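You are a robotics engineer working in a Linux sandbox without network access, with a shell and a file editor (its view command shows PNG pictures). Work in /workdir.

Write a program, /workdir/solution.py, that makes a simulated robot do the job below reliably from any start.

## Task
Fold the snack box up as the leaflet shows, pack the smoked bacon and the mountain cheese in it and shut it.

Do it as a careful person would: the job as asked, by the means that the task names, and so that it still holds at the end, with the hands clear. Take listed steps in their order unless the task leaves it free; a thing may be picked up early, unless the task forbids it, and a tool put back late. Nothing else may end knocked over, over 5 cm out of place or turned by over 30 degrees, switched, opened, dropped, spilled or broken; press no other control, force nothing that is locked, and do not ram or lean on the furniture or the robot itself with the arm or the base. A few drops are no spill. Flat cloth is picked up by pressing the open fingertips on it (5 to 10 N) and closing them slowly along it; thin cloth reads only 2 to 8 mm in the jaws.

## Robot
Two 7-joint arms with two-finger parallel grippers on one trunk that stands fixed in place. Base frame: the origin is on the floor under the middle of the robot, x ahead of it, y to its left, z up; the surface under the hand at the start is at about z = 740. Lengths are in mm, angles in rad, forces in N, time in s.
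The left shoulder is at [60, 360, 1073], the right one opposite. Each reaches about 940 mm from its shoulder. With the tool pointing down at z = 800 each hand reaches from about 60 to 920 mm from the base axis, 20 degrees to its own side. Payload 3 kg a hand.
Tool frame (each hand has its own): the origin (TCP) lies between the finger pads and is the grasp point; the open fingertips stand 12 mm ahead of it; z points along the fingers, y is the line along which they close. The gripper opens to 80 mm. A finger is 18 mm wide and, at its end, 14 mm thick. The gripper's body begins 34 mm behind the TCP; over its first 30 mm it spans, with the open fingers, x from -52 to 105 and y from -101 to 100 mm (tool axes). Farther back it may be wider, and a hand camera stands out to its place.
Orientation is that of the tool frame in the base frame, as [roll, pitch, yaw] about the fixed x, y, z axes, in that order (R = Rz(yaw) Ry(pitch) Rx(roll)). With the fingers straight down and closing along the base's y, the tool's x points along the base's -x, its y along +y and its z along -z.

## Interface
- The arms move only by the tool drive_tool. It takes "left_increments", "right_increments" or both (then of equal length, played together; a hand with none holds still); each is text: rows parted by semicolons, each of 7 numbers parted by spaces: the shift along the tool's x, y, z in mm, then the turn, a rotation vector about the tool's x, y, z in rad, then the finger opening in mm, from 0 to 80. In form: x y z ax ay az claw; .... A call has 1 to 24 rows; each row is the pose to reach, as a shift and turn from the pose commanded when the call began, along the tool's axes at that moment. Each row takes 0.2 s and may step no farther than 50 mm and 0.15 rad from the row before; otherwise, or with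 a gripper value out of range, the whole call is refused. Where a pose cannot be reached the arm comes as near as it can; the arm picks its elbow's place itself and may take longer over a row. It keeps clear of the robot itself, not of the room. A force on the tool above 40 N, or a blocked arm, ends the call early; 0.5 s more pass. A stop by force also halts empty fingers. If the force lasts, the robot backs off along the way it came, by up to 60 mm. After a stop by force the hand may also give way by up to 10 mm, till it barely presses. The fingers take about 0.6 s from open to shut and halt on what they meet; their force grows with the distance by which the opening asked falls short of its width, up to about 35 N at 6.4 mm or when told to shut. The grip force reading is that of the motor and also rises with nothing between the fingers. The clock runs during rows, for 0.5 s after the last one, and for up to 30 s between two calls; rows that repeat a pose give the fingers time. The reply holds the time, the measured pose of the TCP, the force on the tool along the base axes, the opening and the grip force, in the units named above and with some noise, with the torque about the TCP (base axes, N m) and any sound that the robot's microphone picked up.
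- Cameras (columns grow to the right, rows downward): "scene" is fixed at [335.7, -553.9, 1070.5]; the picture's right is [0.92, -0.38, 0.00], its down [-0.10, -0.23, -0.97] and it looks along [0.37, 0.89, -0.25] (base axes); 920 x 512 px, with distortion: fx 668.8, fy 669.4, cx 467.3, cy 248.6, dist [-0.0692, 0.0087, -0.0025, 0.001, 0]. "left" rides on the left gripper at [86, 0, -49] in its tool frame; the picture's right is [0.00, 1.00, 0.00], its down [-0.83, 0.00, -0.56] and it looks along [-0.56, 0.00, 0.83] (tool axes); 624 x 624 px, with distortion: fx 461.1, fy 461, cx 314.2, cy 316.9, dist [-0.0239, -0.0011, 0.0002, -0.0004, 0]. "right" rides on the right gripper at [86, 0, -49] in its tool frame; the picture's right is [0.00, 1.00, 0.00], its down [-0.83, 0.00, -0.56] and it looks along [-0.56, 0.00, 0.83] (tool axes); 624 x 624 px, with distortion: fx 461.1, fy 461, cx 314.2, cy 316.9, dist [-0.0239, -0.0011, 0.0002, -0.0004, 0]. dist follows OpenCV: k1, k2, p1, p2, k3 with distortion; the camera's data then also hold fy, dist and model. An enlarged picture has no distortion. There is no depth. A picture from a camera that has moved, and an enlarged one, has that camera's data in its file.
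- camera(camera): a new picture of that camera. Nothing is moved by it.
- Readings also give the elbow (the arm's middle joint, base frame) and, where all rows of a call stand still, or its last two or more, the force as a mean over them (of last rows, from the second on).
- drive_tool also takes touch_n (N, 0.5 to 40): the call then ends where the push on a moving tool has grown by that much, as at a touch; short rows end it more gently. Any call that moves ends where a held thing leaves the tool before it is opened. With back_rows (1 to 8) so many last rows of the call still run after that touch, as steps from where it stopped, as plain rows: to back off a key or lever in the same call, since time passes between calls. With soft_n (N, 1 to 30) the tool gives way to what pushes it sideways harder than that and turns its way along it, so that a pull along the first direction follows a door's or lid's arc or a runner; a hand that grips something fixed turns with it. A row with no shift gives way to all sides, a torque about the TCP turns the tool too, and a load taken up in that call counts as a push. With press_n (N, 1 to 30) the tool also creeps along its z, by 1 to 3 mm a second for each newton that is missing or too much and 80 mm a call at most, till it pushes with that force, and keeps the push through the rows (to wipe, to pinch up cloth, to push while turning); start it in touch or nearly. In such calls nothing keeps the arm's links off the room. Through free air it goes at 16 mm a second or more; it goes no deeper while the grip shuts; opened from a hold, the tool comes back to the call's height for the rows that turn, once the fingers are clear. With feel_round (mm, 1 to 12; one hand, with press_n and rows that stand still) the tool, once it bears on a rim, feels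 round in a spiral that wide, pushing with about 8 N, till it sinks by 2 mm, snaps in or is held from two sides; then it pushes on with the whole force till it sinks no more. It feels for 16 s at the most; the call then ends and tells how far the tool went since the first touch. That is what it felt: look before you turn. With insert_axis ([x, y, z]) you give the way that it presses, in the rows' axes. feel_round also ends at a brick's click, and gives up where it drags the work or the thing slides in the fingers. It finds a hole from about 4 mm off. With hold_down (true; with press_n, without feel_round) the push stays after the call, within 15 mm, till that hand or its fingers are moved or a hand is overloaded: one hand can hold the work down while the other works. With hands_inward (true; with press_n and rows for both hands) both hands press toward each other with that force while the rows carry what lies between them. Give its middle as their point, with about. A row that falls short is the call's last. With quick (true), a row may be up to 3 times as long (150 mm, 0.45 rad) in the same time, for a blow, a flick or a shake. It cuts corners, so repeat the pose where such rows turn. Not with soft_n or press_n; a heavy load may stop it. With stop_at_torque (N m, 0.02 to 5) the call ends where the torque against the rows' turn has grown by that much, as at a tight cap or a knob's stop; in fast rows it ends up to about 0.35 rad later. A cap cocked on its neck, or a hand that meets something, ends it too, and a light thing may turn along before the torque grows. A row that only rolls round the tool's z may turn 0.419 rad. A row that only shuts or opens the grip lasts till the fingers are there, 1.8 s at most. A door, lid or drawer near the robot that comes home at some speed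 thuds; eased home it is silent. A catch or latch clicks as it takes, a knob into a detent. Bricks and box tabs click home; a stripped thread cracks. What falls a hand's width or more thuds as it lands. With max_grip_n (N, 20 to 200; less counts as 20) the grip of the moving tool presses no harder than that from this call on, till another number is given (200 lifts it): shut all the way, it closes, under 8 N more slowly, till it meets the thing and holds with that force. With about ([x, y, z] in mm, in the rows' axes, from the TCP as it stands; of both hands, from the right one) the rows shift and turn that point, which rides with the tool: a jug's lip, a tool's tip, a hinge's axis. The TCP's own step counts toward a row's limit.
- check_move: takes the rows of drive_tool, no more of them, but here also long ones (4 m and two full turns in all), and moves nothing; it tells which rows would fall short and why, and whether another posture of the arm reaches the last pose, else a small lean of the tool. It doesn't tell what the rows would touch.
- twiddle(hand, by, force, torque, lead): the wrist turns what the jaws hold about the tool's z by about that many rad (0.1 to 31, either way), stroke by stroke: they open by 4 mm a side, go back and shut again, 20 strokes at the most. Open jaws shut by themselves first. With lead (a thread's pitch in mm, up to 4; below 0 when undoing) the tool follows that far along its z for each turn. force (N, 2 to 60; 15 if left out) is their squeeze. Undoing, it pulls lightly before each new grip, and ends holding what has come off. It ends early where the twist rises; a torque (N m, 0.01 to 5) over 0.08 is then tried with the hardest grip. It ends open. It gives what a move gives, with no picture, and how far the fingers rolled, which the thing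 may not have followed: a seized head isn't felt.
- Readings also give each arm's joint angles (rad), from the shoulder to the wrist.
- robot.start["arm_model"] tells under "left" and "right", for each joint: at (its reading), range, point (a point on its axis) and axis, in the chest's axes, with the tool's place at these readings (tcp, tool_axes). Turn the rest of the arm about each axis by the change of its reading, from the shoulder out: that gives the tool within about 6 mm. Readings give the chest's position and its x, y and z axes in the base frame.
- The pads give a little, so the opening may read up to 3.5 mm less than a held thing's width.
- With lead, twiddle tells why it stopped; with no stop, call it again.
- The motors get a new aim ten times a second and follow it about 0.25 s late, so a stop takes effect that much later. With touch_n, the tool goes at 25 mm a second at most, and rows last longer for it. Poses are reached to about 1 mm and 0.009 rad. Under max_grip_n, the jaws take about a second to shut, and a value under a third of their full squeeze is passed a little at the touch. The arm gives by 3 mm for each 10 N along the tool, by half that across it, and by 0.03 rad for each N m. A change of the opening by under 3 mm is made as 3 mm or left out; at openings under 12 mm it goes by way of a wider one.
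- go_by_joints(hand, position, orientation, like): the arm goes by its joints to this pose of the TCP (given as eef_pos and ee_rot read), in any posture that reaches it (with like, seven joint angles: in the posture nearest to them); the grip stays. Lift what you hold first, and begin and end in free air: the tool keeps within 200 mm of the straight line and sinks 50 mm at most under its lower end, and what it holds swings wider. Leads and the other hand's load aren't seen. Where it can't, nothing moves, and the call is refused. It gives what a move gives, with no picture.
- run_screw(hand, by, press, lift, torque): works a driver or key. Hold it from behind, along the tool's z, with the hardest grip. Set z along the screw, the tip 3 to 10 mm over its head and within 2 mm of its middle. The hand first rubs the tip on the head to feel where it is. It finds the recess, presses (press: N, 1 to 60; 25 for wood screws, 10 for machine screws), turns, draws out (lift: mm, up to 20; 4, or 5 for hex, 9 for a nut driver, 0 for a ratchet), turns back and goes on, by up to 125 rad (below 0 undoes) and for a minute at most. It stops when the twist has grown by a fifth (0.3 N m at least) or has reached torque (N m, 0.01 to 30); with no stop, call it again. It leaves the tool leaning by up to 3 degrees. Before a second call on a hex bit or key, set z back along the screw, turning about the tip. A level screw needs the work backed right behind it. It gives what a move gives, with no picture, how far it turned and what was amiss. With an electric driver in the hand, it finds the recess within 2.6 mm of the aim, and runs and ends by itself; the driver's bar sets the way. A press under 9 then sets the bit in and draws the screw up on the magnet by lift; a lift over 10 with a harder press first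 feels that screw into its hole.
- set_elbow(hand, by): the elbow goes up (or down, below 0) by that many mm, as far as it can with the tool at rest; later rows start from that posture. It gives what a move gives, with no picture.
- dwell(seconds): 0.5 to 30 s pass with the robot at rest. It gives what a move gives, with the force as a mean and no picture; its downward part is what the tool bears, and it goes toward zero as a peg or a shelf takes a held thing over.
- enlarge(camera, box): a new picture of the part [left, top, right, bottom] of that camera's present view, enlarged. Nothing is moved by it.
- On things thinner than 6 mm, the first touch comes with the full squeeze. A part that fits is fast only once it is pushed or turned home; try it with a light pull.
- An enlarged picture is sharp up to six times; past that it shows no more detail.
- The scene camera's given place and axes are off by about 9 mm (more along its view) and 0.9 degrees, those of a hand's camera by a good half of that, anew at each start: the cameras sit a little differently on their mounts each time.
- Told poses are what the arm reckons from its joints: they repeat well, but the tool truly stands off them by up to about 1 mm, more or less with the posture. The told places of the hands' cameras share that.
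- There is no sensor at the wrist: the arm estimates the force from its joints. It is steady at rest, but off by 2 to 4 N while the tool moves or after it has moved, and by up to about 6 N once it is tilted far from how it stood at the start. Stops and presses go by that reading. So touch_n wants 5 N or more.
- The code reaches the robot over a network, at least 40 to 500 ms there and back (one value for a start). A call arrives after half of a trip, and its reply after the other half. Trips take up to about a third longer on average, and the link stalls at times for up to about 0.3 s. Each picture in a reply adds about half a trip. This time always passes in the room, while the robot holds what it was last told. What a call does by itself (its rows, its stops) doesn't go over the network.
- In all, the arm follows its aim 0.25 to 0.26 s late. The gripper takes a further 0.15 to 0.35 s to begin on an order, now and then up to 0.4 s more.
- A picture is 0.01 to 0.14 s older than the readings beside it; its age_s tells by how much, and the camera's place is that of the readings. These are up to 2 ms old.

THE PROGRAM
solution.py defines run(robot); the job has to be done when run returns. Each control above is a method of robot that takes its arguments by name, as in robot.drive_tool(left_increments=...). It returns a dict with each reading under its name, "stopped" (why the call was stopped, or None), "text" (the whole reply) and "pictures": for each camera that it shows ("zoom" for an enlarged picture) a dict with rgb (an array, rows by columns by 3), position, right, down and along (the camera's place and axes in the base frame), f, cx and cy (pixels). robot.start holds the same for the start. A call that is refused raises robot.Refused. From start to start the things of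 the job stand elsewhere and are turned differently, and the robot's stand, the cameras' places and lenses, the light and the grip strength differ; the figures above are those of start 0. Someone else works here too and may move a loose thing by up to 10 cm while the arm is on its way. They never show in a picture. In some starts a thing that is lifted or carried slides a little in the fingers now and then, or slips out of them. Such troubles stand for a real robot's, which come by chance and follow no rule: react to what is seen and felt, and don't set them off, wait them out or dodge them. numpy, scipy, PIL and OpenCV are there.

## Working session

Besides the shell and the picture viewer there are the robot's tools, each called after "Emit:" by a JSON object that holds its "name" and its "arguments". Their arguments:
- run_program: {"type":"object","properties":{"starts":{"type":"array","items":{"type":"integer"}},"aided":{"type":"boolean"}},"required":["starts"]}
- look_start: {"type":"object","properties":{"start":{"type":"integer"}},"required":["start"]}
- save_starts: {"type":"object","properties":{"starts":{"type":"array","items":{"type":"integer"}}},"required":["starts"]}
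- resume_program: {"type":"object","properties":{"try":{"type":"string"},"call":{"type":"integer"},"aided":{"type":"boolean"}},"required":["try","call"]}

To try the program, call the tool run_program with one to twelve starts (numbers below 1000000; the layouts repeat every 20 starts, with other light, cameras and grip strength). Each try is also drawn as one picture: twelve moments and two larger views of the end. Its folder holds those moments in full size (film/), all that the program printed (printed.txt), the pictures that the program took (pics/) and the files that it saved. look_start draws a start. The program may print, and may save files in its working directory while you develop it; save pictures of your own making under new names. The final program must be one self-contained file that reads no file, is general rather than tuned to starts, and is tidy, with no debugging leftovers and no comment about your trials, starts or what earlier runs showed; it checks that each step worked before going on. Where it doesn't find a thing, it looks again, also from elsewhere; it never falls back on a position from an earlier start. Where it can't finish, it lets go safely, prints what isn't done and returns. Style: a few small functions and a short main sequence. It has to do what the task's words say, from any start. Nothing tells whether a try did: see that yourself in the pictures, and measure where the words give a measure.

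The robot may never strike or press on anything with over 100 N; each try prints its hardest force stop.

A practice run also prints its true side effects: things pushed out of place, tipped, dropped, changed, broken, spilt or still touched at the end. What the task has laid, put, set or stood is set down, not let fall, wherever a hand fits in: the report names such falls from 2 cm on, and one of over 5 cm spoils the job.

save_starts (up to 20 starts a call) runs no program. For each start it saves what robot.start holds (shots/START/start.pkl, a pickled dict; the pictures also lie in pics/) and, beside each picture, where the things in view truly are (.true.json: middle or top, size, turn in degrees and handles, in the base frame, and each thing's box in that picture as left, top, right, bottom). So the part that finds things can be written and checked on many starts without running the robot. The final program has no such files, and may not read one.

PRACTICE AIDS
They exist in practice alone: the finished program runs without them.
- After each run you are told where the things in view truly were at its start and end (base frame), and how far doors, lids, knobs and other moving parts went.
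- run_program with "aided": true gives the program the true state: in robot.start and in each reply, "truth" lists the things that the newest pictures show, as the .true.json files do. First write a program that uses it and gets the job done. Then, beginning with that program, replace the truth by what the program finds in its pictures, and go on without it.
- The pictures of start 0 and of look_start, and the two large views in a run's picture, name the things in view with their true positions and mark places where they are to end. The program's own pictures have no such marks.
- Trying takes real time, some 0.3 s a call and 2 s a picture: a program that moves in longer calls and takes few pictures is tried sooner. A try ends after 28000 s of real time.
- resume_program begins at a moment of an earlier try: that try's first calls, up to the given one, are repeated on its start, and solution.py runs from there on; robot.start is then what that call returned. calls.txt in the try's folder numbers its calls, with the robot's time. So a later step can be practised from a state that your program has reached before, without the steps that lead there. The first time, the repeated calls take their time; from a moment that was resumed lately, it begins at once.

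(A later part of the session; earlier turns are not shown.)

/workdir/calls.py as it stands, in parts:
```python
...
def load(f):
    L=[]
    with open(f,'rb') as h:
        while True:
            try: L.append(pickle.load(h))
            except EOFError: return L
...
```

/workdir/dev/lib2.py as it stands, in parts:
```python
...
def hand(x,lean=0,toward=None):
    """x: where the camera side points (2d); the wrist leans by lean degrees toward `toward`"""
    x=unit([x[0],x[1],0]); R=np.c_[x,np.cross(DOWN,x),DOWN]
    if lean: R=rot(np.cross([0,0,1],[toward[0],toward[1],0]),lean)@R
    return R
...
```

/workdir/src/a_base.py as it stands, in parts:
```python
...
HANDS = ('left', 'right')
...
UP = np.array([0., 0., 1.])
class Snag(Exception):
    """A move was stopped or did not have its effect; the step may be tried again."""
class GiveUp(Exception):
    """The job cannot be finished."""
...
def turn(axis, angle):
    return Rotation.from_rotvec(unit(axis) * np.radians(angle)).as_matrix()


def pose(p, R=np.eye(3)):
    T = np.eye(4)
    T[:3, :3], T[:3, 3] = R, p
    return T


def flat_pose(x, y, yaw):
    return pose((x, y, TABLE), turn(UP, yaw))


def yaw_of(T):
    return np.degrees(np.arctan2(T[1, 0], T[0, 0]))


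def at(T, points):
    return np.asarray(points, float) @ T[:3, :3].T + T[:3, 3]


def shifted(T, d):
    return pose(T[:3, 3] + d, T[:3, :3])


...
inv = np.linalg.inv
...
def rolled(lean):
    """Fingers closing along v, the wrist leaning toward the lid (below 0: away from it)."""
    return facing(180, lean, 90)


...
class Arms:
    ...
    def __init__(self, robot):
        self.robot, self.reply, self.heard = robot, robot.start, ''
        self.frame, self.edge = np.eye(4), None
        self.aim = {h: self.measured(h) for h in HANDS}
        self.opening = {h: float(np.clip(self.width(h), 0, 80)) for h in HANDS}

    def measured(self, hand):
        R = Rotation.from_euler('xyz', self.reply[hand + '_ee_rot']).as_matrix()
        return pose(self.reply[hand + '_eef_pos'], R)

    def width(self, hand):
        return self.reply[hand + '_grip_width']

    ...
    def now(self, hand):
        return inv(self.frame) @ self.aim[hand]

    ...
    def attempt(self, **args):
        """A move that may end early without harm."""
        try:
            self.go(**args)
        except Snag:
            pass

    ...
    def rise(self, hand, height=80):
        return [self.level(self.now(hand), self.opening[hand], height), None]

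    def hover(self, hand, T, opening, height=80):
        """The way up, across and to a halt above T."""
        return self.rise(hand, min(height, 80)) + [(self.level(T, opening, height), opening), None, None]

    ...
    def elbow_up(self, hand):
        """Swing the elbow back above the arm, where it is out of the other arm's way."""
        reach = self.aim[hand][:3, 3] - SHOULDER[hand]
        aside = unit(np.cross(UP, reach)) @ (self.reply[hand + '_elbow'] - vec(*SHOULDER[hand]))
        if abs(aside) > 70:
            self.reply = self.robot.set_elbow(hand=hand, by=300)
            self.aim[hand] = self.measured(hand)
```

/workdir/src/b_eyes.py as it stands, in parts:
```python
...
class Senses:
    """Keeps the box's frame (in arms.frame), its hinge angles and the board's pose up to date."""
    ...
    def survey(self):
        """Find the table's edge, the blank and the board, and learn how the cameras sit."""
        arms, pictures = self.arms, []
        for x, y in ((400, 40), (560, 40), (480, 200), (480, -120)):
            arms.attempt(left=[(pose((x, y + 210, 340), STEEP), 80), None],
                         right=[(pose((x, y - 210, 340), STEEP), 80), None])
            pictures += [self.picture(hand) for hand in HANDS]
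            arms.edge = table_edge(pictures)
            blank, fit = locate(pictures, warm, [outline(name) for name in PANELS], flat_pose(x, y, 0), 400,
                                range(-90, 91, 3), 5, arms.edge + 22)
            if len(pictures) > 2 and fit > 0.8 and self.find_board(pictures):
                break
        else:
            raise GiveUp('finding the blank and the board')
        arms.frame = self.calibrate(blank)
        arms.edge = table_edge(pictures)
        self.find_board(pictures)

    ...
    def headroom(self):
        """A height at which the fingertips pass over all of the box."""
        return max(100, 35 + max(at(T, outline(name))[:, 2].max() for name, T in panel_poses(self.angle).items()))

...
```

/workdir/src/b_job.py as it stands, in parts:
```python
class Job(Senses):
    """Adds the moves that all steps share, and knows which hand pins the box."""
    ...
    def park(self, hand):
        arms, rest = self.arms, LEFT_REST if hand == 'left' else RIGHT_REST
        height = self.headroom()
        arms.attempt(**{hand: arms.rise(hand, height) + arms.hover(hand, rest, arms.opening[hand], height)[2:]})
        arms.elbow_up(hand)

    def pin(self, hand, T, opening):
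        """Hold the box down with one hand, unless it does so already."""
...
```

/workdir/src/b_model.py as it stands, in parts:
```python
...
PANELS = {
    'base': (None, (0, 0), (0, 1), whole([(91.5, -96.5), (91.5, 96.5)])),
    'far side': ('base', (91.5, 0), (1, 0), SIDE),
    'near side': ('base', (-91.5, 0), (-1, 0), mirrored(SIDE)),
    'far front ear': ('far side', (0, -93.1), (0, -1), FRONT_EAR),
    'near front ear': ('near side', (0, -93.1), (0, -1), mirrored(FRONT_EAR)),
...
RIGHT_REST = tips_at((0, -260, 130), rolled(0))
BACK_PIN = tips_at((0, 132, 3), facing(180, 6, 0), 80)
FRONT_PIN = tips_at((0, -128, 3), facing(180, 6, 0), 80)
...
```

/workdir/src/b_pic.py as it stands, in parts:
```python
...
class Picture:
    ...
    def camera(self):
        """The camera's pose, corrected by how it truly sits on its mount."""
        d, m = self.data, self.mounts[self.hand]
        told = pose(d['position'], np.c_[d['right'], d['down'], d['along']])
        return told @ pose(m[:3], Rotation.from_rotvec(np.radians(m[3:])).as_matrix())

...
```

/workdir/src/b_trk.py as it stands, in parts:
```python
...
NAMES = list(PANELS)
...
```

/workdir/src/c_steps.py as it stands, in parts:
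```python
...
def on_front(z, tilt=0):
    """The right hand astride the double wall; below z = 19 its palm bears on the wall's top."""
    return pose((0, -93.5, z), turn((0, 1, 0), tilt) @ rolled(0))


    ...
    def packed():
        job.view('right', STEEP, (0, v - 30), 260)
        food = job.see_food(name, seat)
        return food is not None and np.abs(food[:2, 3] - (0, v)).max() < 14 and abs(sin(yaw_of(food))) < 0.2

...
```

```bash
cd /workdir; cat src/c_steps.py
```

```text
# ---------------------------------------------------------------- folding

def retry(job, what, act, done, *hinges):
    """Act until done() holds.  After a snag the hands stand back, and the box is looked at afresh."""
    for _ in range(5):
        try:
            act()
        except Snag as snag:
            print('%s: %s' % (what, snag))
            job.stand_back()
            job.find_box(*hinges)
        if done():
            return
    raise GiveUp(what)


def roomy(job, x):
    """x, or if that leaves the left arm no room at the near side, a place well in from the table's edge."""
    return x if x > 478 else max(490, job.arms.edge + 172)


def square_up(job, x, slack=10):
    """Drag the blank with both hands to x, square to the table and clear of the board."""
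    arms = job.arms
    goal = flat_pose(x, job.board_side + 258, 0)
    too_far = np.clip(np.linalg.norm(at(arms.frame, (0, -135, 0)) - SHOULDER['right']) - 780, 0, 72)
    grips = {'left': ((0, 190, 3), facing(180, 15, 70)), 'right': ((-too_far, -135, 3), facing(180, 20, 280))}

    def on_card(hand, z, frame):
        spot, R = grips[hand]
        return inv(arms.frame) @ tips_at(at(frame, spot) + UP * z, R)

    def act():
        job.release()
        arms.go(**{h: arms.hover(h, on_card(h, 0, arms.frame), 0, 150) for h in HANDS})
        job.look('left')
        arms.go(**{h: arms.hop(h, on_card(h, 6, arms.frame), 0) for h in HANDS})
        arms.go(**{h: [on_card(h, -7, arms.frame)] for h in HANDS}, step=2)
        n = int(np.linalg.norm(at(goal, BLANK) - at(arms.frame, BLANK), axis=1).max() / 8) + 1
        frames = [between(arms.frame, goal, 1.06 * k / n) for k in range(1, n + 1)]
        arms.go(**{h: [on_card(h, -7, frame) for frame in frames] for h in HANDS})
        arms.frame = goal
        arms.go(**{h: arms.rise(h, 25)[:1] for h in HANDS}, step=8)
        job.park('right')
        job.find_box()

    if not job.is_at(goal, 0, slack):
        retry(job, 'squaring up the blank', act, lambda: job.is_at(goal, 0, slack))


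def lift_panel(job, name, R, hinge, out, depth, top, wait):
    """Lift a panel by its edge with one left fingertip and bend it over to the angle top.

    R(angle) is the hand's orientation.  A flat panel is first raised a little by friction,
    which leaves a gap under its edge for a second stroke.
    """
    arms, hinge, out = job.arms, vec(*hinge, 0), vec(*out, 0)

    def place(r, z, a=0):
        return corner_at(hinge + out * r + UP * z, R(a), -out)

    def under(a, lap, floor, squeeze=3):
        if a > 90:
            return place((depth - 10) * cos(a) - 1.5 * sin(a), 1.5 + (depth - 12.5) * sin(a) + 1.5 * cos(a), a)
        lap = np.interp(a, (30, 80), (lap, 11))
        ramp = min(R(a)[:, 2] @ out / R(a)[2, 2], cos(a) / sin(a + 0.1))
        r = depth * cos(a) + 1.5 * sin(a) - np.interp(a, (25, 60), (squeeze, 3)) - lap * ramp
        return place(r, max(depth * sin(a) - lap, floor), a)

    def stroke(start, end, *how):
        return [under(a, *how) for a in np.arange(start, end, 190 / depth)]

    above = shifted(place(depth + 6, 0), -160 * R(0)[:, 2])
    arms.go(left=arms.hover('left', above, 0))
    job.look('left')
    if job.angle[name] < 13:
        squeeze, z = arms.catch_edge('left', lambda squeeze, z: place(depth - squeeze, z), -out)
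        arms.go(left=stroke(4, 29, max(0.5, -z), z, squeeze))
        arms.go(left=[place(depth + 4, 15), place(depth + 4, 2), place(depth - squeeze + 1, z + 1.5)], step=4)
        arms.go(left=stroke(4, min(top, 91), 5, z + 1.5, squeeze - 1))
    else:
        arms.go(left=arms.hop('left', place(depth + 7, 6), 0, 70))
        arms.go(left=stroke(14, min(top, 91), 7, 5, 5), step=5)
    if top > 90:
        arms.go(left=[under(a, 0, 0) for a in (*range(96, top, 6), top, top)])
        arms.wait(wait)
    arms.go(left=[under(a, 12, 0) for a in range(top, max(top // 2 - 10, 15), -10)])
    job.expect(name, top)
    arms.go(left=arms.rise('left', 65) + [above, None], step=20)
    job.look('left', name)


def fold_sides(job):
    """A leaning hand can pin close to the lifting one but does not fit between two upright walls,
    so the near side is begun with one hold and finished with another."""
    far_x = job.arms.edge + 112
    near_x = roomy(job, far_x)

    def bend(name, pin, su, v, top):
        job.pin('right', pin, 80)
        lift_panel(job, name, lambda a: LEFT_BACK, (91.5 * su, v), (su, 0), 47.5, top, 6)

    def far():
        square_up(job, far_x)
        bend('far side', tips_at((-55, -25, 3), RIGHT_BACK, 80), 1, 25, 154)

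    def near():
        square_up(job, near_x, 12)
        if job.angle['near side'] < 13:
            bend('near side', tips_at((-16, -25, 3), RIGHT_BACK, 80), -1, 25, 55)
        if job.angle['near side'] > 13:
            bend('near side', tips_at((-10, -56, 3), facing(180, 10, 0), 80), -1, 72, 156)

    retry(job, 'the far side', far, lambda: job.angle['far side'] > 76, 'far side')
    retry(job, 'the near side', near, lambda: job.angle['near side'] > 76, 'near side')
    return near_x


def turn_ear(job, hand, name, R, su, sv, top=145):
    """Sweep an ear inward about its hinge.  The push starts low and far out, or the side would
    lean in and jam the ear on the card below."""
    arms, tips = job.arms, fingertips(R)

    def behind(a, off=0):
        lean = 32 / np.tan(np.radians(job.angle[PANELS[name][0]])) * np.interp(a, (0, 90), (0.4, 1))
        hinge = vec(su * (91.5 + lean), sv * 93.1, np.interp(a, (40, 90), (13, 27)))
        p = hinge + np.interp(a, (0, 60, 140), (55, 44, 38)) * vec(-su * sin(a), sv * cos(a), 0)
        return against(tips_at(p, R), tips, p, vec(su * cos(a), sv * sin(a), 0), -1.5 - off)

    arms.go(**{hand: arms.hover(hand, behind(0, 28), 0, 120)})
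    job.look(hand, name)
    start = int(min(job.angle[name], 0))
    arms.go(**{hand: arms.hop(hand, behind(start, 20), 0)})
    arms.go(**{hand: [behind(a) for a in (*range(start, top, 10), top, top)]}, step=8)
    arms.wait(4)
    arms.go(**{hand: [behind(a) for a in range(top, top - 80, -15)] + [None]})
    job.expect(name, top)
    arms.go(**{hand: arms.rise(hand, 120)}, step=20)
    job.look(hand, name)


def fold_ears(job, x):
    def act(name, su, sv):
        square_up(job, x, 35)
        if sv > 0:
            job.pin('right', FRONT_PIN, 80)
            turn_ear(job, 'left', name, rolled(8), su, sv)
        else:
            job.pin('left', BACK_PIN, 80)
            turn_ear(job, 'right', name, rolled(-12), su, sv)

    for name, su, sv in (('near back ear', -1, 1), ('far back ear', 1, 1),
                         ('far front ear', 1, -1), ('near front ear', -1, -1)):
        retry(job, 'the ' + name, lambda: act(name, su, sv), lambda: job.angle[name] > 72, name)


def curl(wall, top, slope):
    """The inner wall's hinge, and the directions along that wall and out of its outer face."""
    hinge = vec(0, -96.5 - 48.1 * cos(wall) - 6.9 * cos(wall + top), 1.5 + 48.1 * sin(wall) + 6.9 * sin(wall + top))
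    return hinge, vec(0, -cos(slope), sin(slope)), vec(0, -sin(slope), -cos(slope))


def behind_front(wall, lap, opening=0, off=0, floor=3):
    """The leading finger behind the inner wall, as the chain curls with the front wall's angle."""
    top = np.interp(wall, (0, 8, 20, 45, 92), (0, 10, 17, 24, 32))
    slope = wall + 1.9 * top
    hinge, along, normal = curl(wall, top, slope)
    R = rolled(-np.interp(slope, (50, 110), (0, 25)))
    depth = np.interp(wall, (0, 20), (7, 4)) - off
    if slope > 90 or opening:
        p = hinge + (46.5 - lap) * along + (1.5 - depth) * normal
    else:
        p = hinge + 46.5 * along + (0, depth, -lap)
        p[2] = max(floor, p[2])
    return corner_at(p, R, (0, 1), opening)


def astride(slope, slack, r=30):
    """One finger on the inner wall at that slope, the other just outside the front wall."""
    R = rolled(-np.interp(slope, (200, 245), (25, 0)))
    hinge, along, normal = curl(90, np.interp(slope, (150, 200), (62, 90)), slope)
    inner, across = hinge + r * along - 1.5 * normal, R[:, 1]
    opening = (inner[1] + 98 + slack) / across[1]
    return pose(inner - across * opening / 2 - R[:, 2] * 12, R), opening


def raise_front(job):
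    """Lift the chain of front wall, wall top and inner wall until it stays curled."""
    arms = job.arms
    start = behind_front(0, 1.5, off=13, floor=0)
    arms.go(right=arms.hover('right', start, 0, 120))
    if job.angle['front wall'] == 0:
        job.look('right')
    squeeze, z = arms.catch_edge('right', lambda squeeze, z: shifted(start, (0, 6 + squeeze, z)), (0, 1, 0), 11)
    arms.go(right=[behind_front(a, 2.5 - min(z, 0), off=(7 - squeeze) * (1 - a / 30), floor=z)
                   for a in np.arange(1, 21, 1.5)])
    arms.go(right=[shifted(start, UP * 30), shifted(start, UP * 4)], step=8)
    arms.go(right=[behind_front(a, 12) for a in (*range(4, 31, 2), *range(33, 61, 3), *range(64, 93, 4))], step=8)
    arms.go(right=[behind_front(a, 12) for a in (80, 65, 50, 35)] + [behind_front(30, 12, off=15)], step=15)
    job.angle.update({'front wall': 38, 'wall top': 30, 'inner wall': 12})


def roll_front(job):
    """Stand the front wall up and roll the inner wall over between the fingers."""
    arms = job.arms
    arms.go(right=arms.hop('right', behind_front(30, 12, 52, off=15), 52), step=25)
    arms.go(right=[behind_front(a, 12, 52) for a in range(32, 93, 6)], step=8)
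    for slope, slack, r in ((165, 5, 30), (180, 3, 30), (195, 2, 30), (210, 1, 30), (225, 1, 30),
                            (240, 1, 40), (250, 1, 40)):
        arms.go(right=[astride(slope, slack, r), None], step=5)


def lock_front(job):
    """Pinch the double wall and press its tabs home with the palm, rocking so that the pads slip."""
    arms = job.arms

    def rocking(z, tilt):
        return [on_front(z, a) for a in (tilt, tilt, -tilt, -tilt, 0, 0)]

    arms.go(right=[(rocking(23, 0)[0], 0), None, None, None], max_grip_n=20)
    arms.go(right=rocking(23, 6))
    arms.heard, z = '', 14
    for tilt in (4, 4, 4, 4, 6, 9, 12, 15):
        arms.attempt(right=rocking(z, tilt), step=4)
        if 'click' in arms.heard:
            break
        z = max(2, z - np.clip((31 - arms.force('right')[2]) / 2, 0, 4))
    if 'click' not in arms.heard:
        job.angle.update({'front wall': 45, 'wall top': 42, 'inner wall': 64})
        arms.attempt(right=rocking(21, 0)[:2], step=6)
        arms.attempt(right=[(None, 50), None, None] + arms.rise('right', 130), step=10)
        raise Snag('the tabs did not click home')
    job.angle.update({'front wall': 89.5, 'wall top': 88, 'inner wall': 91.5, 'far side': 89.3, 'near side': 89.3,
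                      'far front ear': 89.6, 'near front ear': 89.6})
    let_go_front(job)


def fold_front(job, x):
    def act():
        if job.angle['front wall'] == 0:
            square_up(job, x, 20)
        job.pin('left', BACK_PIN, 80)
        raise_front(job)
        roll_front(job)
        lock_front(job)

    retry(job, 'the front wall', act, lambda: job.angle['front wall'] > 85)


def on_front(z, tilt=0):
    """The right hand astride the double wall; below z = 19 its palm bears on the wall's top."""
    return pose((0, -93.5, z), turn((0, 1, 0), tilt) @ rolled(0))


ABOVE_FRONT = shifted(on_front(170), (-40, 20, 0))


def pinch_front(job):
    """Take the locked front wall between the right fingers."""
    arms = job.arms
    job.release()
    job.park('left')
    arms.go(right=arms.hover('right', ABOVE_FRONT, 40))
    arms.elbow_up('right')
    job.look('right')
    arms.go(right=arms.hop('right', on_front(20), 40) + [(None, 0), None, None], max_grip_n=20)
    if not 4 < arms.width('right') < 14:
        raise Snag('the front wall is not between the fingers')


def let_go_front(job):
    """A pinch works the tabs upward, so the palm seats them as the hand leaves."""
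    arms = job.arms
    arms.attempt(right=[on_front(16), (None, 30), None, None], step=6)
    arms.attempt(right=[(on_front(11), 30), None], step=3)
    push = max(arms.force('right')[2], 5)
    arms.attempt(right=[on_front(17.5 - np.clip(6.5 * 26 / push, 6.5, 14)), None], step=3)
    arms.attempt(right=[on_front(24), on_front(70)], step=12)
    job.release()
    arms.go(right=[ABOVE_FRONT, None])
    job.look('right')


def slide_box(job, x, slack=10):
    """Bring the box to x and close to the board, where the right hand reaches the lid."""
    arms = job.arms
    goal = flat_pose(x, job.board_side + 120, 0)

    def act():
        pinch_front(job)
        arms.go(right=[inv(arms.frame) @ goal @ arms.now('right')], step=12)
        arms.frame = goal
        let_go_front(job)

    if not job.is_at(goal, 200, slack):
        retry(job, 'sliding the box', act, lambda: job.is_at(goal, 200, slack))


def crease_lid(job):
    """The wings are bent until they stay square.  The flap keeps its spring: it holds the lid shut."""
    far_x = job.arms.edge + 102
    near_x = roomy(job, far_x)

    def crease(name, x, least, *how):
        def act():
            slide_box(job, x)
            job.pin('right', tips_at((-5, 203, 3), RIGHT_BACK, 56), 56)
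            lift_panel(job, name, *how)

        retry(job, 'the ' + name, act, lambda: job.angle[name] > least, name)

    crease('far wing', far_x, 81, lambda a: LEFT_BACK, (87, 280), (1, 0), 39, 158, 5)
    crease('near wing', near_x, 81, lambda a: LEFT_BACK, (-87, 280), (-1, 0), 39, 158, 5)
    crease('flap', near_x, 45, lambda a: rolled(np.interp(a, (30, 90), (0, 22))), (35, 327.5), (0, 1), 40, 123, 0.5)
    return near_x


# ---------------------------------------------------------------- lid and food

def on_lid(wall, slope, d):
    """The point d along the lid, with the back wall at one angle and the lid at that slope."""
    return vec(0, 96.5 + 48 * cos(wall) + d * cos(slope), 1.5 + 48 * sin(wall) + d * sin(slope))


def raise_lid(job):
    """Swing the lid up by its flap and keep it in line with the back wall, so that only the wall's
    crease is broken in.  Later that one then gives first, and the wings clear the ears."""
    arms = job.arms

    def by_flap(wall):
        slope = wall + np.interp(wall, (0, 15), (0, 6))
        flap = slope + np.interp(slope, (0, 70), (80, 45))
        edge = on_lid(wall, slope, np.interp(wall, (0, 50), (183, 188)))
        return pose(edge + 24 * vec(0, cos(flap), sin(flap)), rolled(90 - flap))

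    def act():
        pinch_front(job)
        start = job.angle['back wall'] + 0.8 * job.angle['lid']
        arms.go(left=arms.hover('left', by_flap(start), 44, 30 + job.headroom()))
        job.look('left')
        arms.go(left=arms.hop('left', shifted(by_flap(start), (0, 4, 0)), 44))
        arms.go(left=[(by_flap(start), 0), None, None], step=8, max_grip_n=20)
        if arms.width('left') < 1:
            raise Snag('the flap is not between the fingers')
        arms.go(left=[by_flap(a) for a in np.arange(start + 2, 77, 4)], step=20)
        arms.wait(5)
        arms.go(left=[by_flap(a) for a in range(70, 29, -5)])
        T = arms.now('left')
        clear = shifted(T, -60 * T[:3, 2])
        arms.go(left=[(None, 40), None, None, clear, shifted(clear, (0, 100, 0))], step=15)
        job.angle.update({'back wall': 24, 'lid': 3})
        let_go_front(job)
        job.park('right')
        job.find_box('back wall', 'lid')

    retry(job, 'raising the lid', act, lambda: job.angle['back wall'] + job.angle['lid'] > 19, 'back wall', 'lid')


def take(job, name):
    """Look at a pack once more from right above it, since it may have been moved, and grip it."""
    arms, food = job.arms, job.find_food(name)

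    def grip():
        bearing = (yaw_of(food) - 115) % 180 + 115
        return tips_at((*food[:2, 3], max(food[2, 3] + 4, 7)), facing(bearing))

    for _ in range(3):
        arms.go(right=arms.hover('right', grip(), 72, 120))
        job.picture('right')
        was, food = food, job.see_food(name, food)
        if food is None:
            raise Snag('it is not where it was')
        if np.linalg.norm(food[:2, 3] - was[:2, 3]) < 15:
            break
    arms.go(right=arms.hop('right', shifted(grip(), UP * 22), 72))
    arms.go(right=[grip()], step=5, touch_n=9)
    arms.go(right=[(None, 0), None, None], max_grip_n=20)
    if not 42 < arms.width('right') < 60:
        raise Snag('it is not between the fingers')


def pack(job, name, v):
    """Carry a pack of food into the box and set it down across it at v."""
    arms, seat = job.arms, tips_at((0, v, 7), rolled(0))

    def act():
        job.park('left')
        take(job, name)
        arms.go(right=arms.hop('right', shifted(seat, UP * 14), 0, 68), step=25)
        if arms.width('right') < 42:
            raise Snag('it slipped out')
        arms.attempt(right=[seat], step=3, touch_n=8)
        arms.go(right=[(None, arms.width('right') + 10), None, None] + arms.rise('right', 90), step=15)

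    def packed():
        job.view('right', STEEP, (0, v - 30), 260)
        food = job.see_food(name, seat)
        return food is not None and np.abs(food[:2, 3] - (0, v)).max() < 14 and abs(sin(yaw_of(food))) < 0.2

    retry(job, 'packing the ' + name, act, packed)


def push_lid(wall, slope, d, lean, depth=0.5):
    """The leading finger of the open left hand on the lid's outer face."""
    p, R = on_lid(wall, slope, d), rolled(lean)
    finger = vec(*[(0, y, 12) for y in (-54, -40)]) @ R.T
    return against(corner_at(p, R, (0, -1), 80), finger, p, vec(0, sin(slope), -cos(slope)), depth)


def swing_lid(slope):
    return push_lid(90, slope, np.interp(slope, (134, 160), (64, 90)), np.interp(slope, (134, 160, 180), (40, 25, 15)),
                    np.interp(slope, (134, 160, 170, 180), (0.5, -1, -1, 1)))


def push_flap(slope, out, lap):
    """The right fingers, almost upright, against the edge of the flap as it stands out from plumb."""
    edge = on_lid(90, slope, 183) - 40 * vec(0, sin(out), cos(out))
    return corner_at((0, edge[1] - 1.5 + 0.2 * lap, max(edge[2] - lap, 55)), facing(270, 12, 270), (0, 1), 60)


def stand_back_wall(job, stop):
    """Lift the lid by its edge, then push low on it: the back wall has to stand before the wings
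    can pass the ears.  The right hand keeps the box from sliding."""
    arms = job.arms

    def finger(r, a, lean):
        return corner_at((0, 96.5 + r * cos(a), r * sin(a)), rolled(lean), (0, -1), 80)

    entry = finger(205, 18, 30)
    arms.go(right=arms.hop('right', shifted(stop, (0, -14, 0)), 80) + [None, shifted(stop, (0, -6, 0)), stop])
    arms.go(left=[(shifted(entry, (0, 80, 60)), 80), None, shifted(entry, (0, 80, 0)), None, entry], step=20)
    arms.go(left=[finger(205, a, np.interp(a, (18, 30), (30, 40))) for a in np.arange(21, 93, 3.9)], step=15)
    arms.go(left=[push_lid(78, 94, 54, 40)], step=10)
    arms.go(left=[push_lid(min(92, 78 + 28 * s), 94 + 40 * s, 54 + 10 * s, 40) for s in np.linspace(0, 1, 11)], step=8)


def tuck_lid(job, stop):
    """Swing the lid down while the right hand folds the flap in behind the front wall."""
    arms = job.arms
    arms.go(left=[swing_lid(a) for a in range(134, 155, 2)], step=15)
    ready = shifted(push_flap(161, 60, 8), (0, -12, 0))
    arms.go(right=[shifted(stop, (0, -50, 0)), shifted(stop, (0, -80, 70)), pose((0, -250, 125), rolled(-30)),
                   (shifted(ready, (0, -70, 30)), 60), None])
    arms.go(left=[swing_lid(a) for a in (156, 158, 160, 161)], right=[ready, None], step=20)
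    arms.go(right=[push_flap(161, a, np.interp(a, (0, 25), (0, 8))) for a in range(60, -7, -5)], step=8)
    slopes = range(162, 172)
    arms.go(left=[swing_lid(a) for a in slopes], right=[push_flap(a, np.interp(a, (168, 171), (-5, 0)), 0) for a in slopes])
    arms.go(right=[shifted(arms.now('right'), (0, -40, 10))], step=8)
    arms.go(left=[swing_lid(a) for a in (172, 174, 176, 178, 180, 180)])
    arms.go(left=[shifted(arms.now('left'), (0, 20, 150))], right=[shifted(arms.now('right'), (0, -60, 80))], step=10)


def shut(job, x):
    stop = corner_at((0, -99, 43), facing(90, 58, 270), (0, 1), 80)

    def act():
        slide_box(job, x, 20)
        job.park('left')
        stand_back_wall(job, stop)
        tuck_lid(job, stop)
        job.angle.update({'back wall': 90, 'lid': 91, 'far back ear': 90, 'near back ear': 90})
        job.park('right')
        job.arms.wait(3)
        job.find_box('back wall', 'lid')

    retry(job, 'shutting the lid', act, lambda: job.angle['back wall'] > 82 and job.angle['back wall'] + job.angle['lid'] > 177,
          'back wall', 'lid')


def run(robot):
    job = Job(robot)
    try:
        job.survey()
        x = fold_sides(job)
        fold_ears(job, x)
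        fold_front(job, x)
        x = crease_lid(job)
        raise_lid(job)
        pack(job, 'bacon', 46)
        pack(job, 'cheese', -29)
        shut(job, x)
        print('The box is folded, packed and shut.')
    except (GiveUp, Snag) as what:
        job.stand_back()
        print('Not done: %s, and all that follows it.' % what)
```

```bash
cd /workdir; cat src/b_log.py src/b_aided.py src/fake.py; cat looks.py ev.py ev2.py | head -150; cat calls.py; ls runs | tail -12
```

```text
import pickle,sys
np.set_printoptions(precision=1, suppress=True, linewidth=200)
class Logged:
    def __init__(s,r): s.r=r; s.start=r.start; s.f=open('calls.pkl','wb'); s.n=0
    def __getattr__(s,name):
        def call(**k):
            R=getattr(s.r,name)(**k); s.n+=1
            fr=sys._getframe(1); st=[]
            while fr and fr.f_code.co_name!='run': st.append(fr.f_code.co_name); fr=fr.f_back
            st=[x for x in st[::-1] if x not in('retry','go','act','attempt','<lambda>')]
            odd=[l for l in R['text'].split('\n') if ('out of reach' in l or 'leant' in l or 'heard' in l or 'stopped' in l)]
            if odd: print('  c%d'%s.n,'/'.join(st),' | '.join(odd).replace(' out of reach, approached as far as the arm can','').replace('; the commanded pose is now the measured one','').replace(' (the readings are from after the stop)','')[:230])
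            pickle.dump(dict(n=s.n,name=name,where=st,args=k,reply={a:b for a,b in R.items() if a!='pictures'}),s.f); s.f.flush()
            return R
        return call


EDGES = {0:461,12:305,3:454,6:458,8:313}
BOARDS = [(666,-73),(541,-163),(602,-180),(639,-105),(577,-71),(648,-279),(656,-228),(695,-263),(499,-52),(719,-271),(629,-110),(611,-267),(507,-264),(669,-213),(571,-174),(624,-206),(598,-217),(783,-177),(664,-129),(627,-101)]
LAYOUT=3
def short(n):
    return n.replace('snack box ','').replace('left','near').replace('right','far').replace('lid wing','wing').replace('lid flap','flap').replace('smoked ','').replace('mountain ','').replace('picnic ','')
def true_frame(T):
    b=T['snack box']; yaw=b['yaw']; P=[b['centre'][:2]]; Q=[(0,0)]
    for n,q in (('near side',(-91.5,0)),('far side',(91.5,0)),('front wall',(0,-96.5)),('back wall',(0,96.5))):
        if n in T: P.append(T[n]['pivot'][:2]); Q.append(q)
    if 'back wall' in T and abs(T['back wall']['now'])<3 and 'lid' in T:
        P.append(T['lid']['pivot'][:2]); Q.append((0,144.5))
        if abs(T['lid']['now'])<3:
            P.append(T['lid']['centre'][:2]); Q.append((0,236.3))
            if 'flap' in T: P.append(T['flap']['pivot'][:2]); Q.append((0,327.5))
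    P=np.array(P,float);Q=np.array(Q,float)
    if len(P)>=3:
        p=P-P.mean(0);q=Q-Q.mean(0); y=np.degrees(np.arctan2((q[:,0]*p[:,1]-q[:,1]*p[:,0]).sum(),(p*q).sum()))
        yaw=np.clip(y,yaw-.5,yaw+.5)
    return flat_pose(*(P-Q@turn(UP,yaw)[:2,:2].T).mean(0),yaw)
class Senses:
    def __init__(s,robot):
        robot=Logged(robot); s.robot=robot; s.arms=Arms(robot); s.angle={n:0. for n in PANELS}; s.pinned=None; s.T={}; s.n=0; s.log=open('looks.pkl','wb'); s.take(robot.start); s.shown={}
        if robot.start.get('t',0)>5:
            s.T.update(s.truth(robot.camera(camera='scene'))); s.take(robot.start); s.place()
    def truth(s,r): return {short(t['name']):t for t in r.get('truth',[])}
    def take(s,r):
        T=s.truth(r); s.T.update(T)
        if 'snack box' in T: s.arms.frame=true_frame(T)
        s.angle.update({n:t['now'] for n,t in T.items() if n in PANELS and 'now' in t})
        return T
    def place(s):
        s.angle.update({n:t['now'] for n,t in s.T.items() if n in PANELS and 'now' in t})
        b=s.T.get('board',dict(centre=BOARDS[LAYOUT],yaw=90)); k=np.argmin([np.hypot(x-b['centre'][0],y-b['centre'][1]) for x,y in BOARDS]); s.arms.edge=EDGES.get(k)
        s.board_side=at(flat_pose(*b['centre'][:2],b['yaw']),[(x,y,0) for x in (-75,75) for y in (-95,95)])[:,1].max()
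    def look(s,hand,*names,tag='look'):
        prior=(s.arms.frame.copy(),dict(s.angle))
        r=s.robot.camera(camera=hand); T=s.take(r); p=dict(r['pictures'][hand]); p['rgb']=cv2.imencode('.png',p['rgb'])[1]
        pickle.dump(dict(hand=hand,names=names,tag=tag,pic=p,prior=prior,truth=T,frame=s.arms.frame,angle=dict(s.angle),tool={h:s.arms.measured(h) for h in HANDS},width={h:s.arms.width(h) for h in HANDS},t=s.arms.reply['t']),s.log); s.log.flush()
        new={n:round(a) for n,a in s.angle.items() if abs(a-s.shown.get(n,0))>2.5}; s.shown.update(new); F=s.arms.frame
        d=inv(prior[0])@F
        if new or np.abs(d[:2,3]).max()>3 or abs(yaw_of(d))>1.5: print('%3.0f c%d #%d'%(s.arms.reply['t'],s.robot.n,s.n),'moved',np.r_[d[:2,3],yaw_of(d)],' '.join('%s=%d'%(''.join(w[0] for w in n.split()),a) for n,a in new.items()))
        s.n+=1; return Picture(r['pictures'][hand])
    def note(s,tag):
        T={}
        for c in ('scene','left','right'): T.update(s.truth(s.robot.camera(camera=c)))
        print('   ',tag,[T[n]['now'] if n in T else None for n in ('back wall','lid','flap','far wing','near wing')],T['snack box']['centre'],s.arms.force('left'),s.arms.force('right'))
    def survey(s):
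        arms=s.arms; F=arms.frame; arms.frame=flat_pose(0,0,0)
        arms.go(left=[pose((400,250,340),facing(180,15,0)),None],right=[pose((400,-170,340),facing(180,15,0)),None])
        arms.frame=F
        e=[table_edge([s.look(h,tag='survey')]) for h in HANDS]
        s.place(); s.arms.edge=np.mean(e); print('edge',e)
    def calibrate(s):
        views={'left':((facing(180),(10,60),380),(facing(260,15,90),(0,40),260),(facing(100),(0,40),280)),
               'right':((facing(180,15,270),(10,-30),380),(facing(250,15,270),(0,-30),280),(facing(125,20,270),(0,-40),260))}
        for hand in HANDS:
            for v in views[hand]:
                s.view(hand,*v); s.look(hand,tag='cal')
            s.park(hand)
    def find_food(s,name):
        arms=s.arms; b=at(inv(arms.frame),s.T['board']['centre'])
        s.view('right',rolled(0),b[:2],280); s.look('right',tag='food')
        t=s.T[name]; return inv(arms.frame)@pose((*t['centre'][:2],t['centre'][2]+9.5),turn(UP,t['yaw']))
    def in_box(s,name):
        p=at(inv(s.arms.frame),s.T[name]['centre']); return np.abs(p[:2]).max()<60
"""dry run of solution.py with a fake robot (catches python errors; gives the row list)"""
import sys,pickle,json,glob,numpy as np,os
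from scipy.spatial.transform import Rotation as Rot
sys.path.insert(0,'/workdir'); sys.path.insert(0,'/workdir/dev'); os.chdir('/tmp')
import solution as S
from lays import things
class Fake:
    class Refused(Exception): pass
    def __init__(s,k):
        s.start=pickle.load(open(f'/workdir/shots/{k}/start.pkl','rb')); s.r=dict(s.start); s.start['truth']=list(things(k).values()); s.t=0; s.rows=[]
        s.T={h:S.pose(s.r[h+'_eef_pos'],Rot.from_euler('xyz',s.r[h+'_ee_rot']).as_matrix()) for h in S.HANDS}; s.w={h:80 for h in S.HANDS}
    def drive_tool(s,**k):
        T0=dict(s.T); R={h:[np.array(r.split(),float) for r in k[h+'_increments'].split(';')] for h in S.HANDS if h+'_increments' in k}
        import traceback; where='/'.join(f.name for f in traceback.extract_stack()[2:-2] if f.name not in ('retry','<lambda>','act','run'))
        for i in range(len(next(iter(R.values())))):
            for h in R:
                v=R[h][i]; s.T[h]=T0[h]@S.pose(v[:3],Rot.from_rotvec(v[3:6]).as_matrix()); s.w[h]=v[6]; assert 0<=v[6]<=80,v
            s.rows.append((where,dict(s.T),dict(s.w))); s.t+=.2
        s.t+=.8; return s.rep()
    def rep(s):
        r={'t':s.t,'stopped':None,'text':'heard: click\n'}
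        for h in S.HANDS:
            r[h+'_eef_pos']=s.T[h][:3,3]; r[h+'_ee_rot']=Rot.from_matrix(s.T[h][:3,:3]).as_euler('xyz'); r[h+'_grip_width']=s.w[h]; r[h+'_contact_force']=np.array([0,0,15.])
        return r
    def dwell(s,seconds): s.t+=seconds; return s.rep()
    def camera(s,camera): return {'pictures':s.start['pictures']}
def dry(k):
    f=Fake(k); S.Arms.tip_height=lambda s,h: 5 if s.now(h)[2,3]>1e9 else (1. if s.aim[h][2,3]-740<15.5 or True else 5)
    def ce(self,hand,place,inward,push=16): self.go(**{hand:self.hop(hand,place(-6,10),0)+[place(-6,0),place(9,0)]}); return 9,0
    S.Arms.catch_edge=ce
    S.Arms.elbow_up=lambda s,h: None; S.Arms.hold=lambda s,h,T,w: s.go(**{h:s.hop(h,T,w)})
    def retry(job,what,act,done,tries=4): act(); done()
    S.retry=retry
    import inspect
    S.Arms.width=lambda s,h: (50 if inspect.stack()[2].function=='retry' and 'food' in inspect.stack()[1].frame.f_locals else 9 if inspect.stack()[1].function=='pinch_front' else s.reply[h+'_grip_width'])
    S.Senses.look=lambda s,*a,**k: None; S.Senses.note=S.Senses.look
    S.table_edge=lambda p: {0:461,12:305,3:454,6:458,8:313}[k]
    S.Senses.note=lambda s,*a,**k: None
    old=S.Job.expect
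    S.run(f); return f
if __name__=='__main__':
    f=dry(int(sys.argv[1])); print(len(f.rows),f.t)
import sys,glob,cv2,numpy as np; from calls import load
def looks(run):
    L=load(glob.glob('/workdir/runs/'+run+'/looks.pkl')[0])
    for l in L: l['pic']['rgb']=cv2.imdecode(l['pic']['rgb'],1); l['pic'].update({k:np.array(v) for k,v in l['pic'].items() if isinstance(v,(list,tuple))})
    return L
import sys,time; sys.path.insert(0,'/workdir')
from looks import *
exec(''.join(open('/workdir/src/%s.py'%n).read() for n in ('a_base','b_model','b_pic','b_trk')))
np.set_printoptions(precision=1,suppress=True,linewidth=200)
ab=lambda n:''.join(w[0] for w in n.split())+('g' if 'wing' in n else '')
def err(F,G,q=(0,0,0)): return np.r_[(at(F,q)-at(G,q))[:2],yaw_of(inv(G)@F)]
def cal(L):
    C=[l for l in L if l['tag']=='cal'][:6]; P=[(l['hand'],Picture(l['pic'])) for l in C]
    m,F=calibrate(P,nudged(C[0]['frame'],5,-4,1)); return m,F,C,P
def draw(P,F,A,W=624):
    im=P.data['rgb'][...,::-1].copy(); c,px,n,w=seen_edges(P,F,A)
    for p,k in zip(px,w): cv2.circle(im,tuple(np.int32(p*16)),18,(0,255,0) if k>.5 else (255,0,255),-1,cv2.LINE_AA,4)
    return cv2.resize(im,(W,W),interpolation=cv2.INTER_AREA)
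if __name__=='__main__':
  for r in sys.argv[1:]:
    L=looks(r); t=time.time(); m,F,C,P=cal(L)
    print(r,'%.1fs'%(time.time()-t),'L',m['left'],'R',m['right'],'frame err',err(F,C[-1]['frame']),np.array([track(p,F,dict.fromkeys(NAMES,0))[2]*100 for _,p in P]).round(),'edge',np.array([table_edge([Picture(l['pic'],m[l['hand']])]) for l in L[:2]]))
from ev import *
rng=np.random.default_rng(0)
def one(L,m,i,noise=2):
    l=L[i]; P=Picture(l['pic'],m[l['hand']]); F0,A0=l['prior']; F0=nudged(F0,*rng.normal(size=3)*noise*vec(1,1,.25))
    t=time.time(); F,A,sh=track(P,F0,A0,l['names'] if len(l['names'])<5 else ()); t=time.time()-t
    c=seen_edges(P,F,A)[0]; q=at(inv(F),placed(F,A,c)[0].mean(0))*(1,1,0) if len(c) else vec(0,0,0)
    vis=[n for n in NAMES[1:] if n in l['truth'] and (n in l['names'] and len(l['names'])<5 or abs(A[n]-l['angle'][n])>6)]
    return P,F,A,sh,err(F,l['frame'],q),err(F0,l['frame'],q),{ab(n):(round(A[n]),round(l['angle'][n])) for n in vis},t
if __name__=='__main__':
  for r in sys.argv[1:]:
    L=looks(r); m,F,C,P=cal(L); print('==',r); bad=[]; E=[]
    for i in range(2,len(L)):
        if L[i]['tag']=='cal': continue
        P,F,A,sh,e,e0,an,t=one(L,m,i); E.append(np.abs(e))
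        if np.abs(e[:2]).max()>2.6 or abs(e[2])>1.3 or sh<.55 or any(abs(a-b)>4 for a,b in an.values()):
            print(i,L[i]['hand'][0],L[i]['tag'],'share %.2f'%sh,'err',e,'from',e0,an); bad.append(draw(P,F,A,380)); cv2.putText(bad[-1],str(i),(3,20),0,.7,(0,255,255),2)
    print(len(E),'median',np.median(E,0))
    bad=bad[:15]
    while len(bad)%5 or not bad: bad.append(np.zeros((380,380,3),'u1'))
    cv2.imwrite('/workdir/view/b_%s.png'%r,np.vstack([np.hstack(bad[i:i+5]) for i in range(0,len(bad),5)]))
import pickle,sys,numpy as np,os
sys.path.insert(0,'/workdir/dev')
np.set_printoptions(precision=2,suppress=True,linewidth=220)
def load(f):
    L=[]
    with open(f,'rb') as h:
        while True:
            try: L.append(pickle.load(h))
            except EOFError: return L
if __name__=='__main__':
    from arm import clear,ARM
    import glob
    L=load(glob.glob('/workdir/runs/'+sys.argv[1]+'/calls.pkl')[0]); a,b=int(sys.argv[2]),int(sys.argv[3]); Q=len(sys.argv)>4
    for c in L:
        r=c['reply']
        if a<=c['n']<=b and 'left_eef_pos' in r:
            hs=[h for h in('left','right') if h+'_increments' in c['args']]
            ql,qr=np.array(r['left_joint angles']),np.array(r['right_joint angles']); cl=clear(ql,qr)
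            f=lambda v:' '.join('%.0f'%x for x in v)
            print(c['n'],'%.0f'%r['t'],c['where'][-1] if c['where'] else '',''.join(h[0] for h in hs),'L',f(r['left_eef_pos']),'|',f(r['left_contact_force']),'R',f(r['right_eef_pos']),'|',f(r['right_contact_force']),'clr %.0f(%d,%d)'%cl,*((ql,qr,'sw %.0f %.0f'%(ARM['left'].swivel(ql),ARM['right'].swivel(qr))) if Q else ()))
056_start8
057_start0
057_start12
057_start3
057_start6
057_start8
058_start0
058_start12
058_start3
058_start6
058_start8
059_start3
```

```bash
cd /workdir/src; python - <<'E'
import re
def sub(f,a,b):
    s=open(f).read(); assert s.count(a)==1,(f,a,s.count(a)); open(f,'w').write(s.replace(a,b))
sub('a_base.py','self.frame, self.edge = np.eye(4), None','self.frame, self.edge = flat_pose(0, 0, 0), None')
sub('b_eyes.py','''        arms, pictures = self.arms, []
        for x, y in ((400, 40)''','''        arms, pictures = self.arms, []
        for x, y in ((400, 40)''')
sub('b_eyes.py','''        else:
            raise GiveUp('finding the blank and the board')
''','''        else:
            raise Snag('the blank and the board are not both in sight')
''')
sub('c_steps.py','''def run(robot):
    job = Job(robot)
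    try:
        job.survey()
''','''def find_things(job):
    for _ in range(3):
        try:
            return job.survey()
        except Snag as snag:
            print('finding the things: %s' % snag)
    raise GiveUp('finding the things')


def run(robot):
    job = Job(robot)
    try:
        find_things(job)
''')
sub('c_steps.py','except (GiveUp, Snag) as what:','except (GiveUp, Snag, robot.Refused) as what:')
sub('c_steps.py','''    def packed():
        job.view''','''    def packed():
        job.park('left')
        job.view''')
sub('c_steps.py','''def on_front(z, tilt=0):
    """The right hand astride the double wall; below z = 19 its palm bears on the wall's top."""
    return pose((0, -93.5, z), turn((0, 1, 0), tilt) @ rolled(0))


ABOVE_FRONT = shifted(on_front(170), (-40, 20, 0))
''','''def on_front(z, tilt=0):
    """The right hand astride the double wall; below z = 19 its palm bears on the wall's top."""
    return pose((0, -93.5, z), turn((0, 1, 0), tilt) @ rolled(0))
''')
sub('b_model.py','''BACK_PIN =''','''ABOVE_FRONT = pose((-40, -73, 170), rolled(0))
BACK_PIN =''')
sub('b_job.py','''        height = self.headroom()
        arms.attempt(**{hand: arms.rise(hand, height) + arms.hover(hand, rest, arms.opening[hand], height)[2:]})
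        arms.elbow_up(hand)''','''        height = self.headroom()
        way = arms.hover(hand, rest, arms.opening[hand], height)[2:]
        if np.abs(way[0][0] - arms.now(hand)).max() > 10:
            arms.attempt(**{hand: arms.rise(hand, height) + way})
        arms.elbow_up(hand)''')
E
cat > z_dbg.py <<'E'


# ================================================================ DEV ONLY
import pickle,sys,time
np.set_printoptions(precision=1, suppress=True, linewidth=200)
RESUME=None
class Logged:
    def __init__(s,r): s.r=r; s.start=r.start; s.f=open('calls.pkl','wb'); s.n=0; s.Refused=r.Refused; s.t=0; s.last={}
    def __getattr__(s,name):
        def call(**k):
            R=getattr(s.r,name)(**k); s.n+=1; s.t=R.get('t',s.t); s.last=R
            fr=sys._getframe(1); st=[]
            while fr and fr.f_code.co_name!='run': st.append(fr.f_code.co_name); fr=fr.f_back
            st=[x for x in st[::-1] if x not in('retry','go','drive','act','attempt','<lambda>','d_retry','d_look','d_find_box','d_picture')]
            odd=[l for l in R['text'].split('\n') if ('out of reach' in l or 'leant' in l or 'heard' in l or 'stopped' in l)]
            if odd: print('  c%d'%s.n,'/'.join(st[-2:]),' | '.join(odd).replace(' out of reach, approached as far as the arm can','').replace('; the commanded pose is now the measured one','').replace(' (the readings are from after the stop)','')[:170])
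            pickle.dump(dict(n=s.n,name=name,where=st,args=k,reply={a:b for a,b in R.items() if a!='pictures'}),s.f); s.f.flush()
            return R
        return call
def short(n):
    return n.replace('snack box ','').replace('left','near').replace('right','far').replace('lid wing','wing').replace('lid flap','flap').replace('smoked ','').replace('mountain ','').replace('picnic ','')
ab=lambda n:''.join(w[0] for w in n.split())+('g' if 'wing' in n else '')
def true_frame(T):
    b=T['snack box']; yaw=b['yaw']; P=[b['centre'][:2]]; Q=[(0,0)]
    for n,q in (('near side',(-91.5,0)),('far side',(91.5,0)),('front wall',(0,-96.5)),('back wall',(0,96.5))):
        if n in T: P.append(T[n]['pivot'][:2]); Q.append(q)
    if 'back wall' in T and abs(T['back wall']['now'])<3 and 'lid' in T:
        P.append(T['lid']['pivot'][:2]); Q.append((0,144.5))
        if abs(T['lid']['now'])<3:
            P.append(T['lid']['centre'][:2]); Q.append((0,236.3))
            if 'flap' in T: P.append(T['flap']['pivot'][:2]); Q.append((0,327.5))
    P=np.array(P,float);Q=np.array(Q,float)
    if len(P)>=3:
        p=P-P.mean(0);q=Q-Q.mean(0); y=np.degrees(np.arctan2((q[:,0]*p[:,1]-q[:,1]*p[:,0]).sum(),(p*q).sum()))
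        yaw=np.clip(y,yaw-.5,yaw+.5)
    return flat_pose(*(P-Q@turn(UP,yaw)[:2,:2].T).mean(0),yaw)
D=dict(n=0,T={},share=0)
o_init,o_picture,o_look,o_find_box,o_retry,o_track,o_find_things,o_see=Senses.__init__,Senses.picture,Senses.look,Senses.find_box,retry,track,find_things,Senses.see_food
def d_init(s,robot):
    o_init(s,Logged(robot)); D['log']=open('looks.pkl','wb'); D['st']=open('states.pkl','wb')
def d_picture(s,hand):
    P=o_picture(s,hand); T=D['T']={short(t['name']):t for t in s.robot.last.get('truth',[])}; p=dict(P.data); p['rgb']=cv2.imencode('.png',p['rgb'])[1]
    fr=sys._getframe(1); st=[]; names=()
    while fr and fr.f_code.co_name!='run':
        st.append(fr.f_code.co_name); names=names or fr.f_locals.get('names',()); fr=fr.f_back
    tag='cal' if 'calibrate' in st else 'survey' if 'survey' in st else 'find' if 'find_box' in st else 'look' if 'look' in st else 'food'
    pickle.dump(dict(hand=hand,names=names,tag=tag,where=st,call=s.robot.n,pic=p,prior=(s.arms.frame,dict(s.angle)),mounts=dict(s.mounts),edge=s.arms.edge,board=s.board,truth=T,frame=true_frame(T) if 'snack box' in T else None,
        angle={**s.angle,**{n:t['now'] for n,t in T.items() if n in PANELS and 'now' in t}},tool={h:s.arms.measured(h) for h in HANDS},width={h:s.arms.width(h) for h in HANDS},t=s.robot.t),D['log']); D['log'].flush()
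    D['n']+=1; D['share']=0; return P
def track(*a,**k):
    r=o_track(*a,**k); D['share']=max(D['share'],r[2]); return r
def report(s,kind,F0,names,ok):
    T,F=D['T'],s.arms.frame; d=inv(F0)@F; out=[]; q=at(inv(F),s.last.camera()[:3,3])*(0,1,0); q[1]=np.clip(q[1],-100,300)
    if np.abs(at(d,q)-q).max()>5 or abs(yaw_of(d))>2: out.append('moved %s'%np.r_[(at(d,q)-q)[:2],yaw_of(d)])
    if 'snack box' in T:
        G=true_frame(T); e=np.r_[(at(F,q)-at(G,q))[:2],yaw_of(inv(G)@F)]
        if np.abs(e[:2]).max()>2.5 or abs(e[2])>1.3: out.append('ERR %s'%e)
    for n in NAMES[1:]:
        t=T.get(n,{}).get('now')
        if n in names or (t is not None and abs(t-s.angle[n])>12 and D.get(n)!=round(t/6)): out.append('%s=%.0f'%(ab(n),s.angle[n])+('' if t is None else '(%.0f)'%t)); D[n]=t and round(t/6)
    if out or not ok or D['share']<.6: print('%3.0f c%d #%d %s%s %.2f'%(s.robot.t,s.robot.n,D['n']-1,kind,'' if ok else ' FAILED',D['share']),*out)
def d_look(s,hand,*names):
    F0,ok=s.arms.frame,False
    try: o_look(s,hand,*names); ok=True
    finally: report(s,hand[0],F0,names,ok)
def d_find_box(s,*names):
    F0,ok=s.arms.frame,False
    try: o_find_box(s,*names); ok=True
    finally: report(s,'find',F0,names,ok)
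def d_see(s,name,guess):
    f=o_see(s,name,guess); t=D['T'].get(name)
    if f is None: print('   #%d no'%(D['n']-1),name)
    elif t:
        G=s.arms.frame@f; e=np.r_[G[:2,3]-t['centre'][:2],(yaw_of(G)-t['yaw']+90)%180-90]
        if np.abs(e).max()>3.5: print('   #%d'%(D['n']-1),name,'ERR',e)
    return f
KEEP=('mounts','angle','board','board_side','pinned'); KEEPA=('frame','edge','aim','opening','reply')
def restore(job):
    f=open('/workdir/runs/%s/states.pkl'%RESUME[0],'rb')
    while True:
        st=pickle.load(f)
        if st['n']==RESUME[1]: break
    for k in KEEP: setattr(job,k,st[k])
    for k in KEEPA: setattr(job.arms,k,st['arms'][k])
    job.robot.n=st['n']; D['skip']=st['what']
def d_retry(job,what,*a):
    if D.get('skip'):
        if what!=D['skip']: return
        D['skip']=None
    pickle.dump(dict(n=job.robot.n,what=what,arms={k:getattr(job.arms,k) for k in KEEPA},**{k:getattr(job,k) for k in KEEP}),D['st']); D['st'].flush()
    D.setdefault('steps',[]).append('%s c%d'%(''.join(w[0] for w in what.split() if w!='the'),job.robot.n))
    o_retry(job,what,*a)
def find_things(job):
    if RESUME: return restore(job)
    o_find_things(job); F=job.arms.frame
    print('%3.0f c%d edge %.0f'%(job.robot.t,job.robot.n,job.arms.edge),'blank',np.r_[F[:2,3],yaw_of(F)],'board',np.r_[job.board[:2,3],yaw_of(job.board)]); report(job,'cal',F,(),True)
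Senses.__init__,Senses.picture,Senses.look,Senses.find_box,Senses.see_food,retry=d_init,d_picture,d_look,d_find_box,d_see,d_retry
o_run=run
def run(robot):
    try: o_run(robot)
    finally: print('steps:',', '.join(D.get('steps',[])))
E
cat > mk.sh <<'E'
#!/bin/bash
# mk.sh [dbg [run call]]
cd /workdir/src; cat a_base.py b_model.py b_pic.py b_trk.py b_eyes.py b_job.py c_steps.py > ../solution.py
if [ "$1" = dbg ]; then cat z_dbg.py >> ../solution.py; fi
if [ -n "$2" ]; then echo "RESUME=('$2',$3)" >> ../solution.py; fi
python -m pyflakes ../solution.py 2>/dev/null; python -c "import ast;ast.parse(open('../solution.py').read())"
E
./mk.sh dbg; cd ..; python - <<'E'
import pickle,sys,time,numpy as np,os
sys.path.insert(0,'/workdir'); os.chdir('/tmp')
import solution as S
print('ok')
E
cat /workdir/runs/058_start0/calls.txt | head -8
```

```text
ok
1 2.0 s drive_tool
2 2.1 s camera
3 2.4 s camera
4 3.5 s drive_tool
5 7.1 s drive_tool
6 7.2 s camera
7 10.3 s drive_tool
8 11.8 s drive_tool
```

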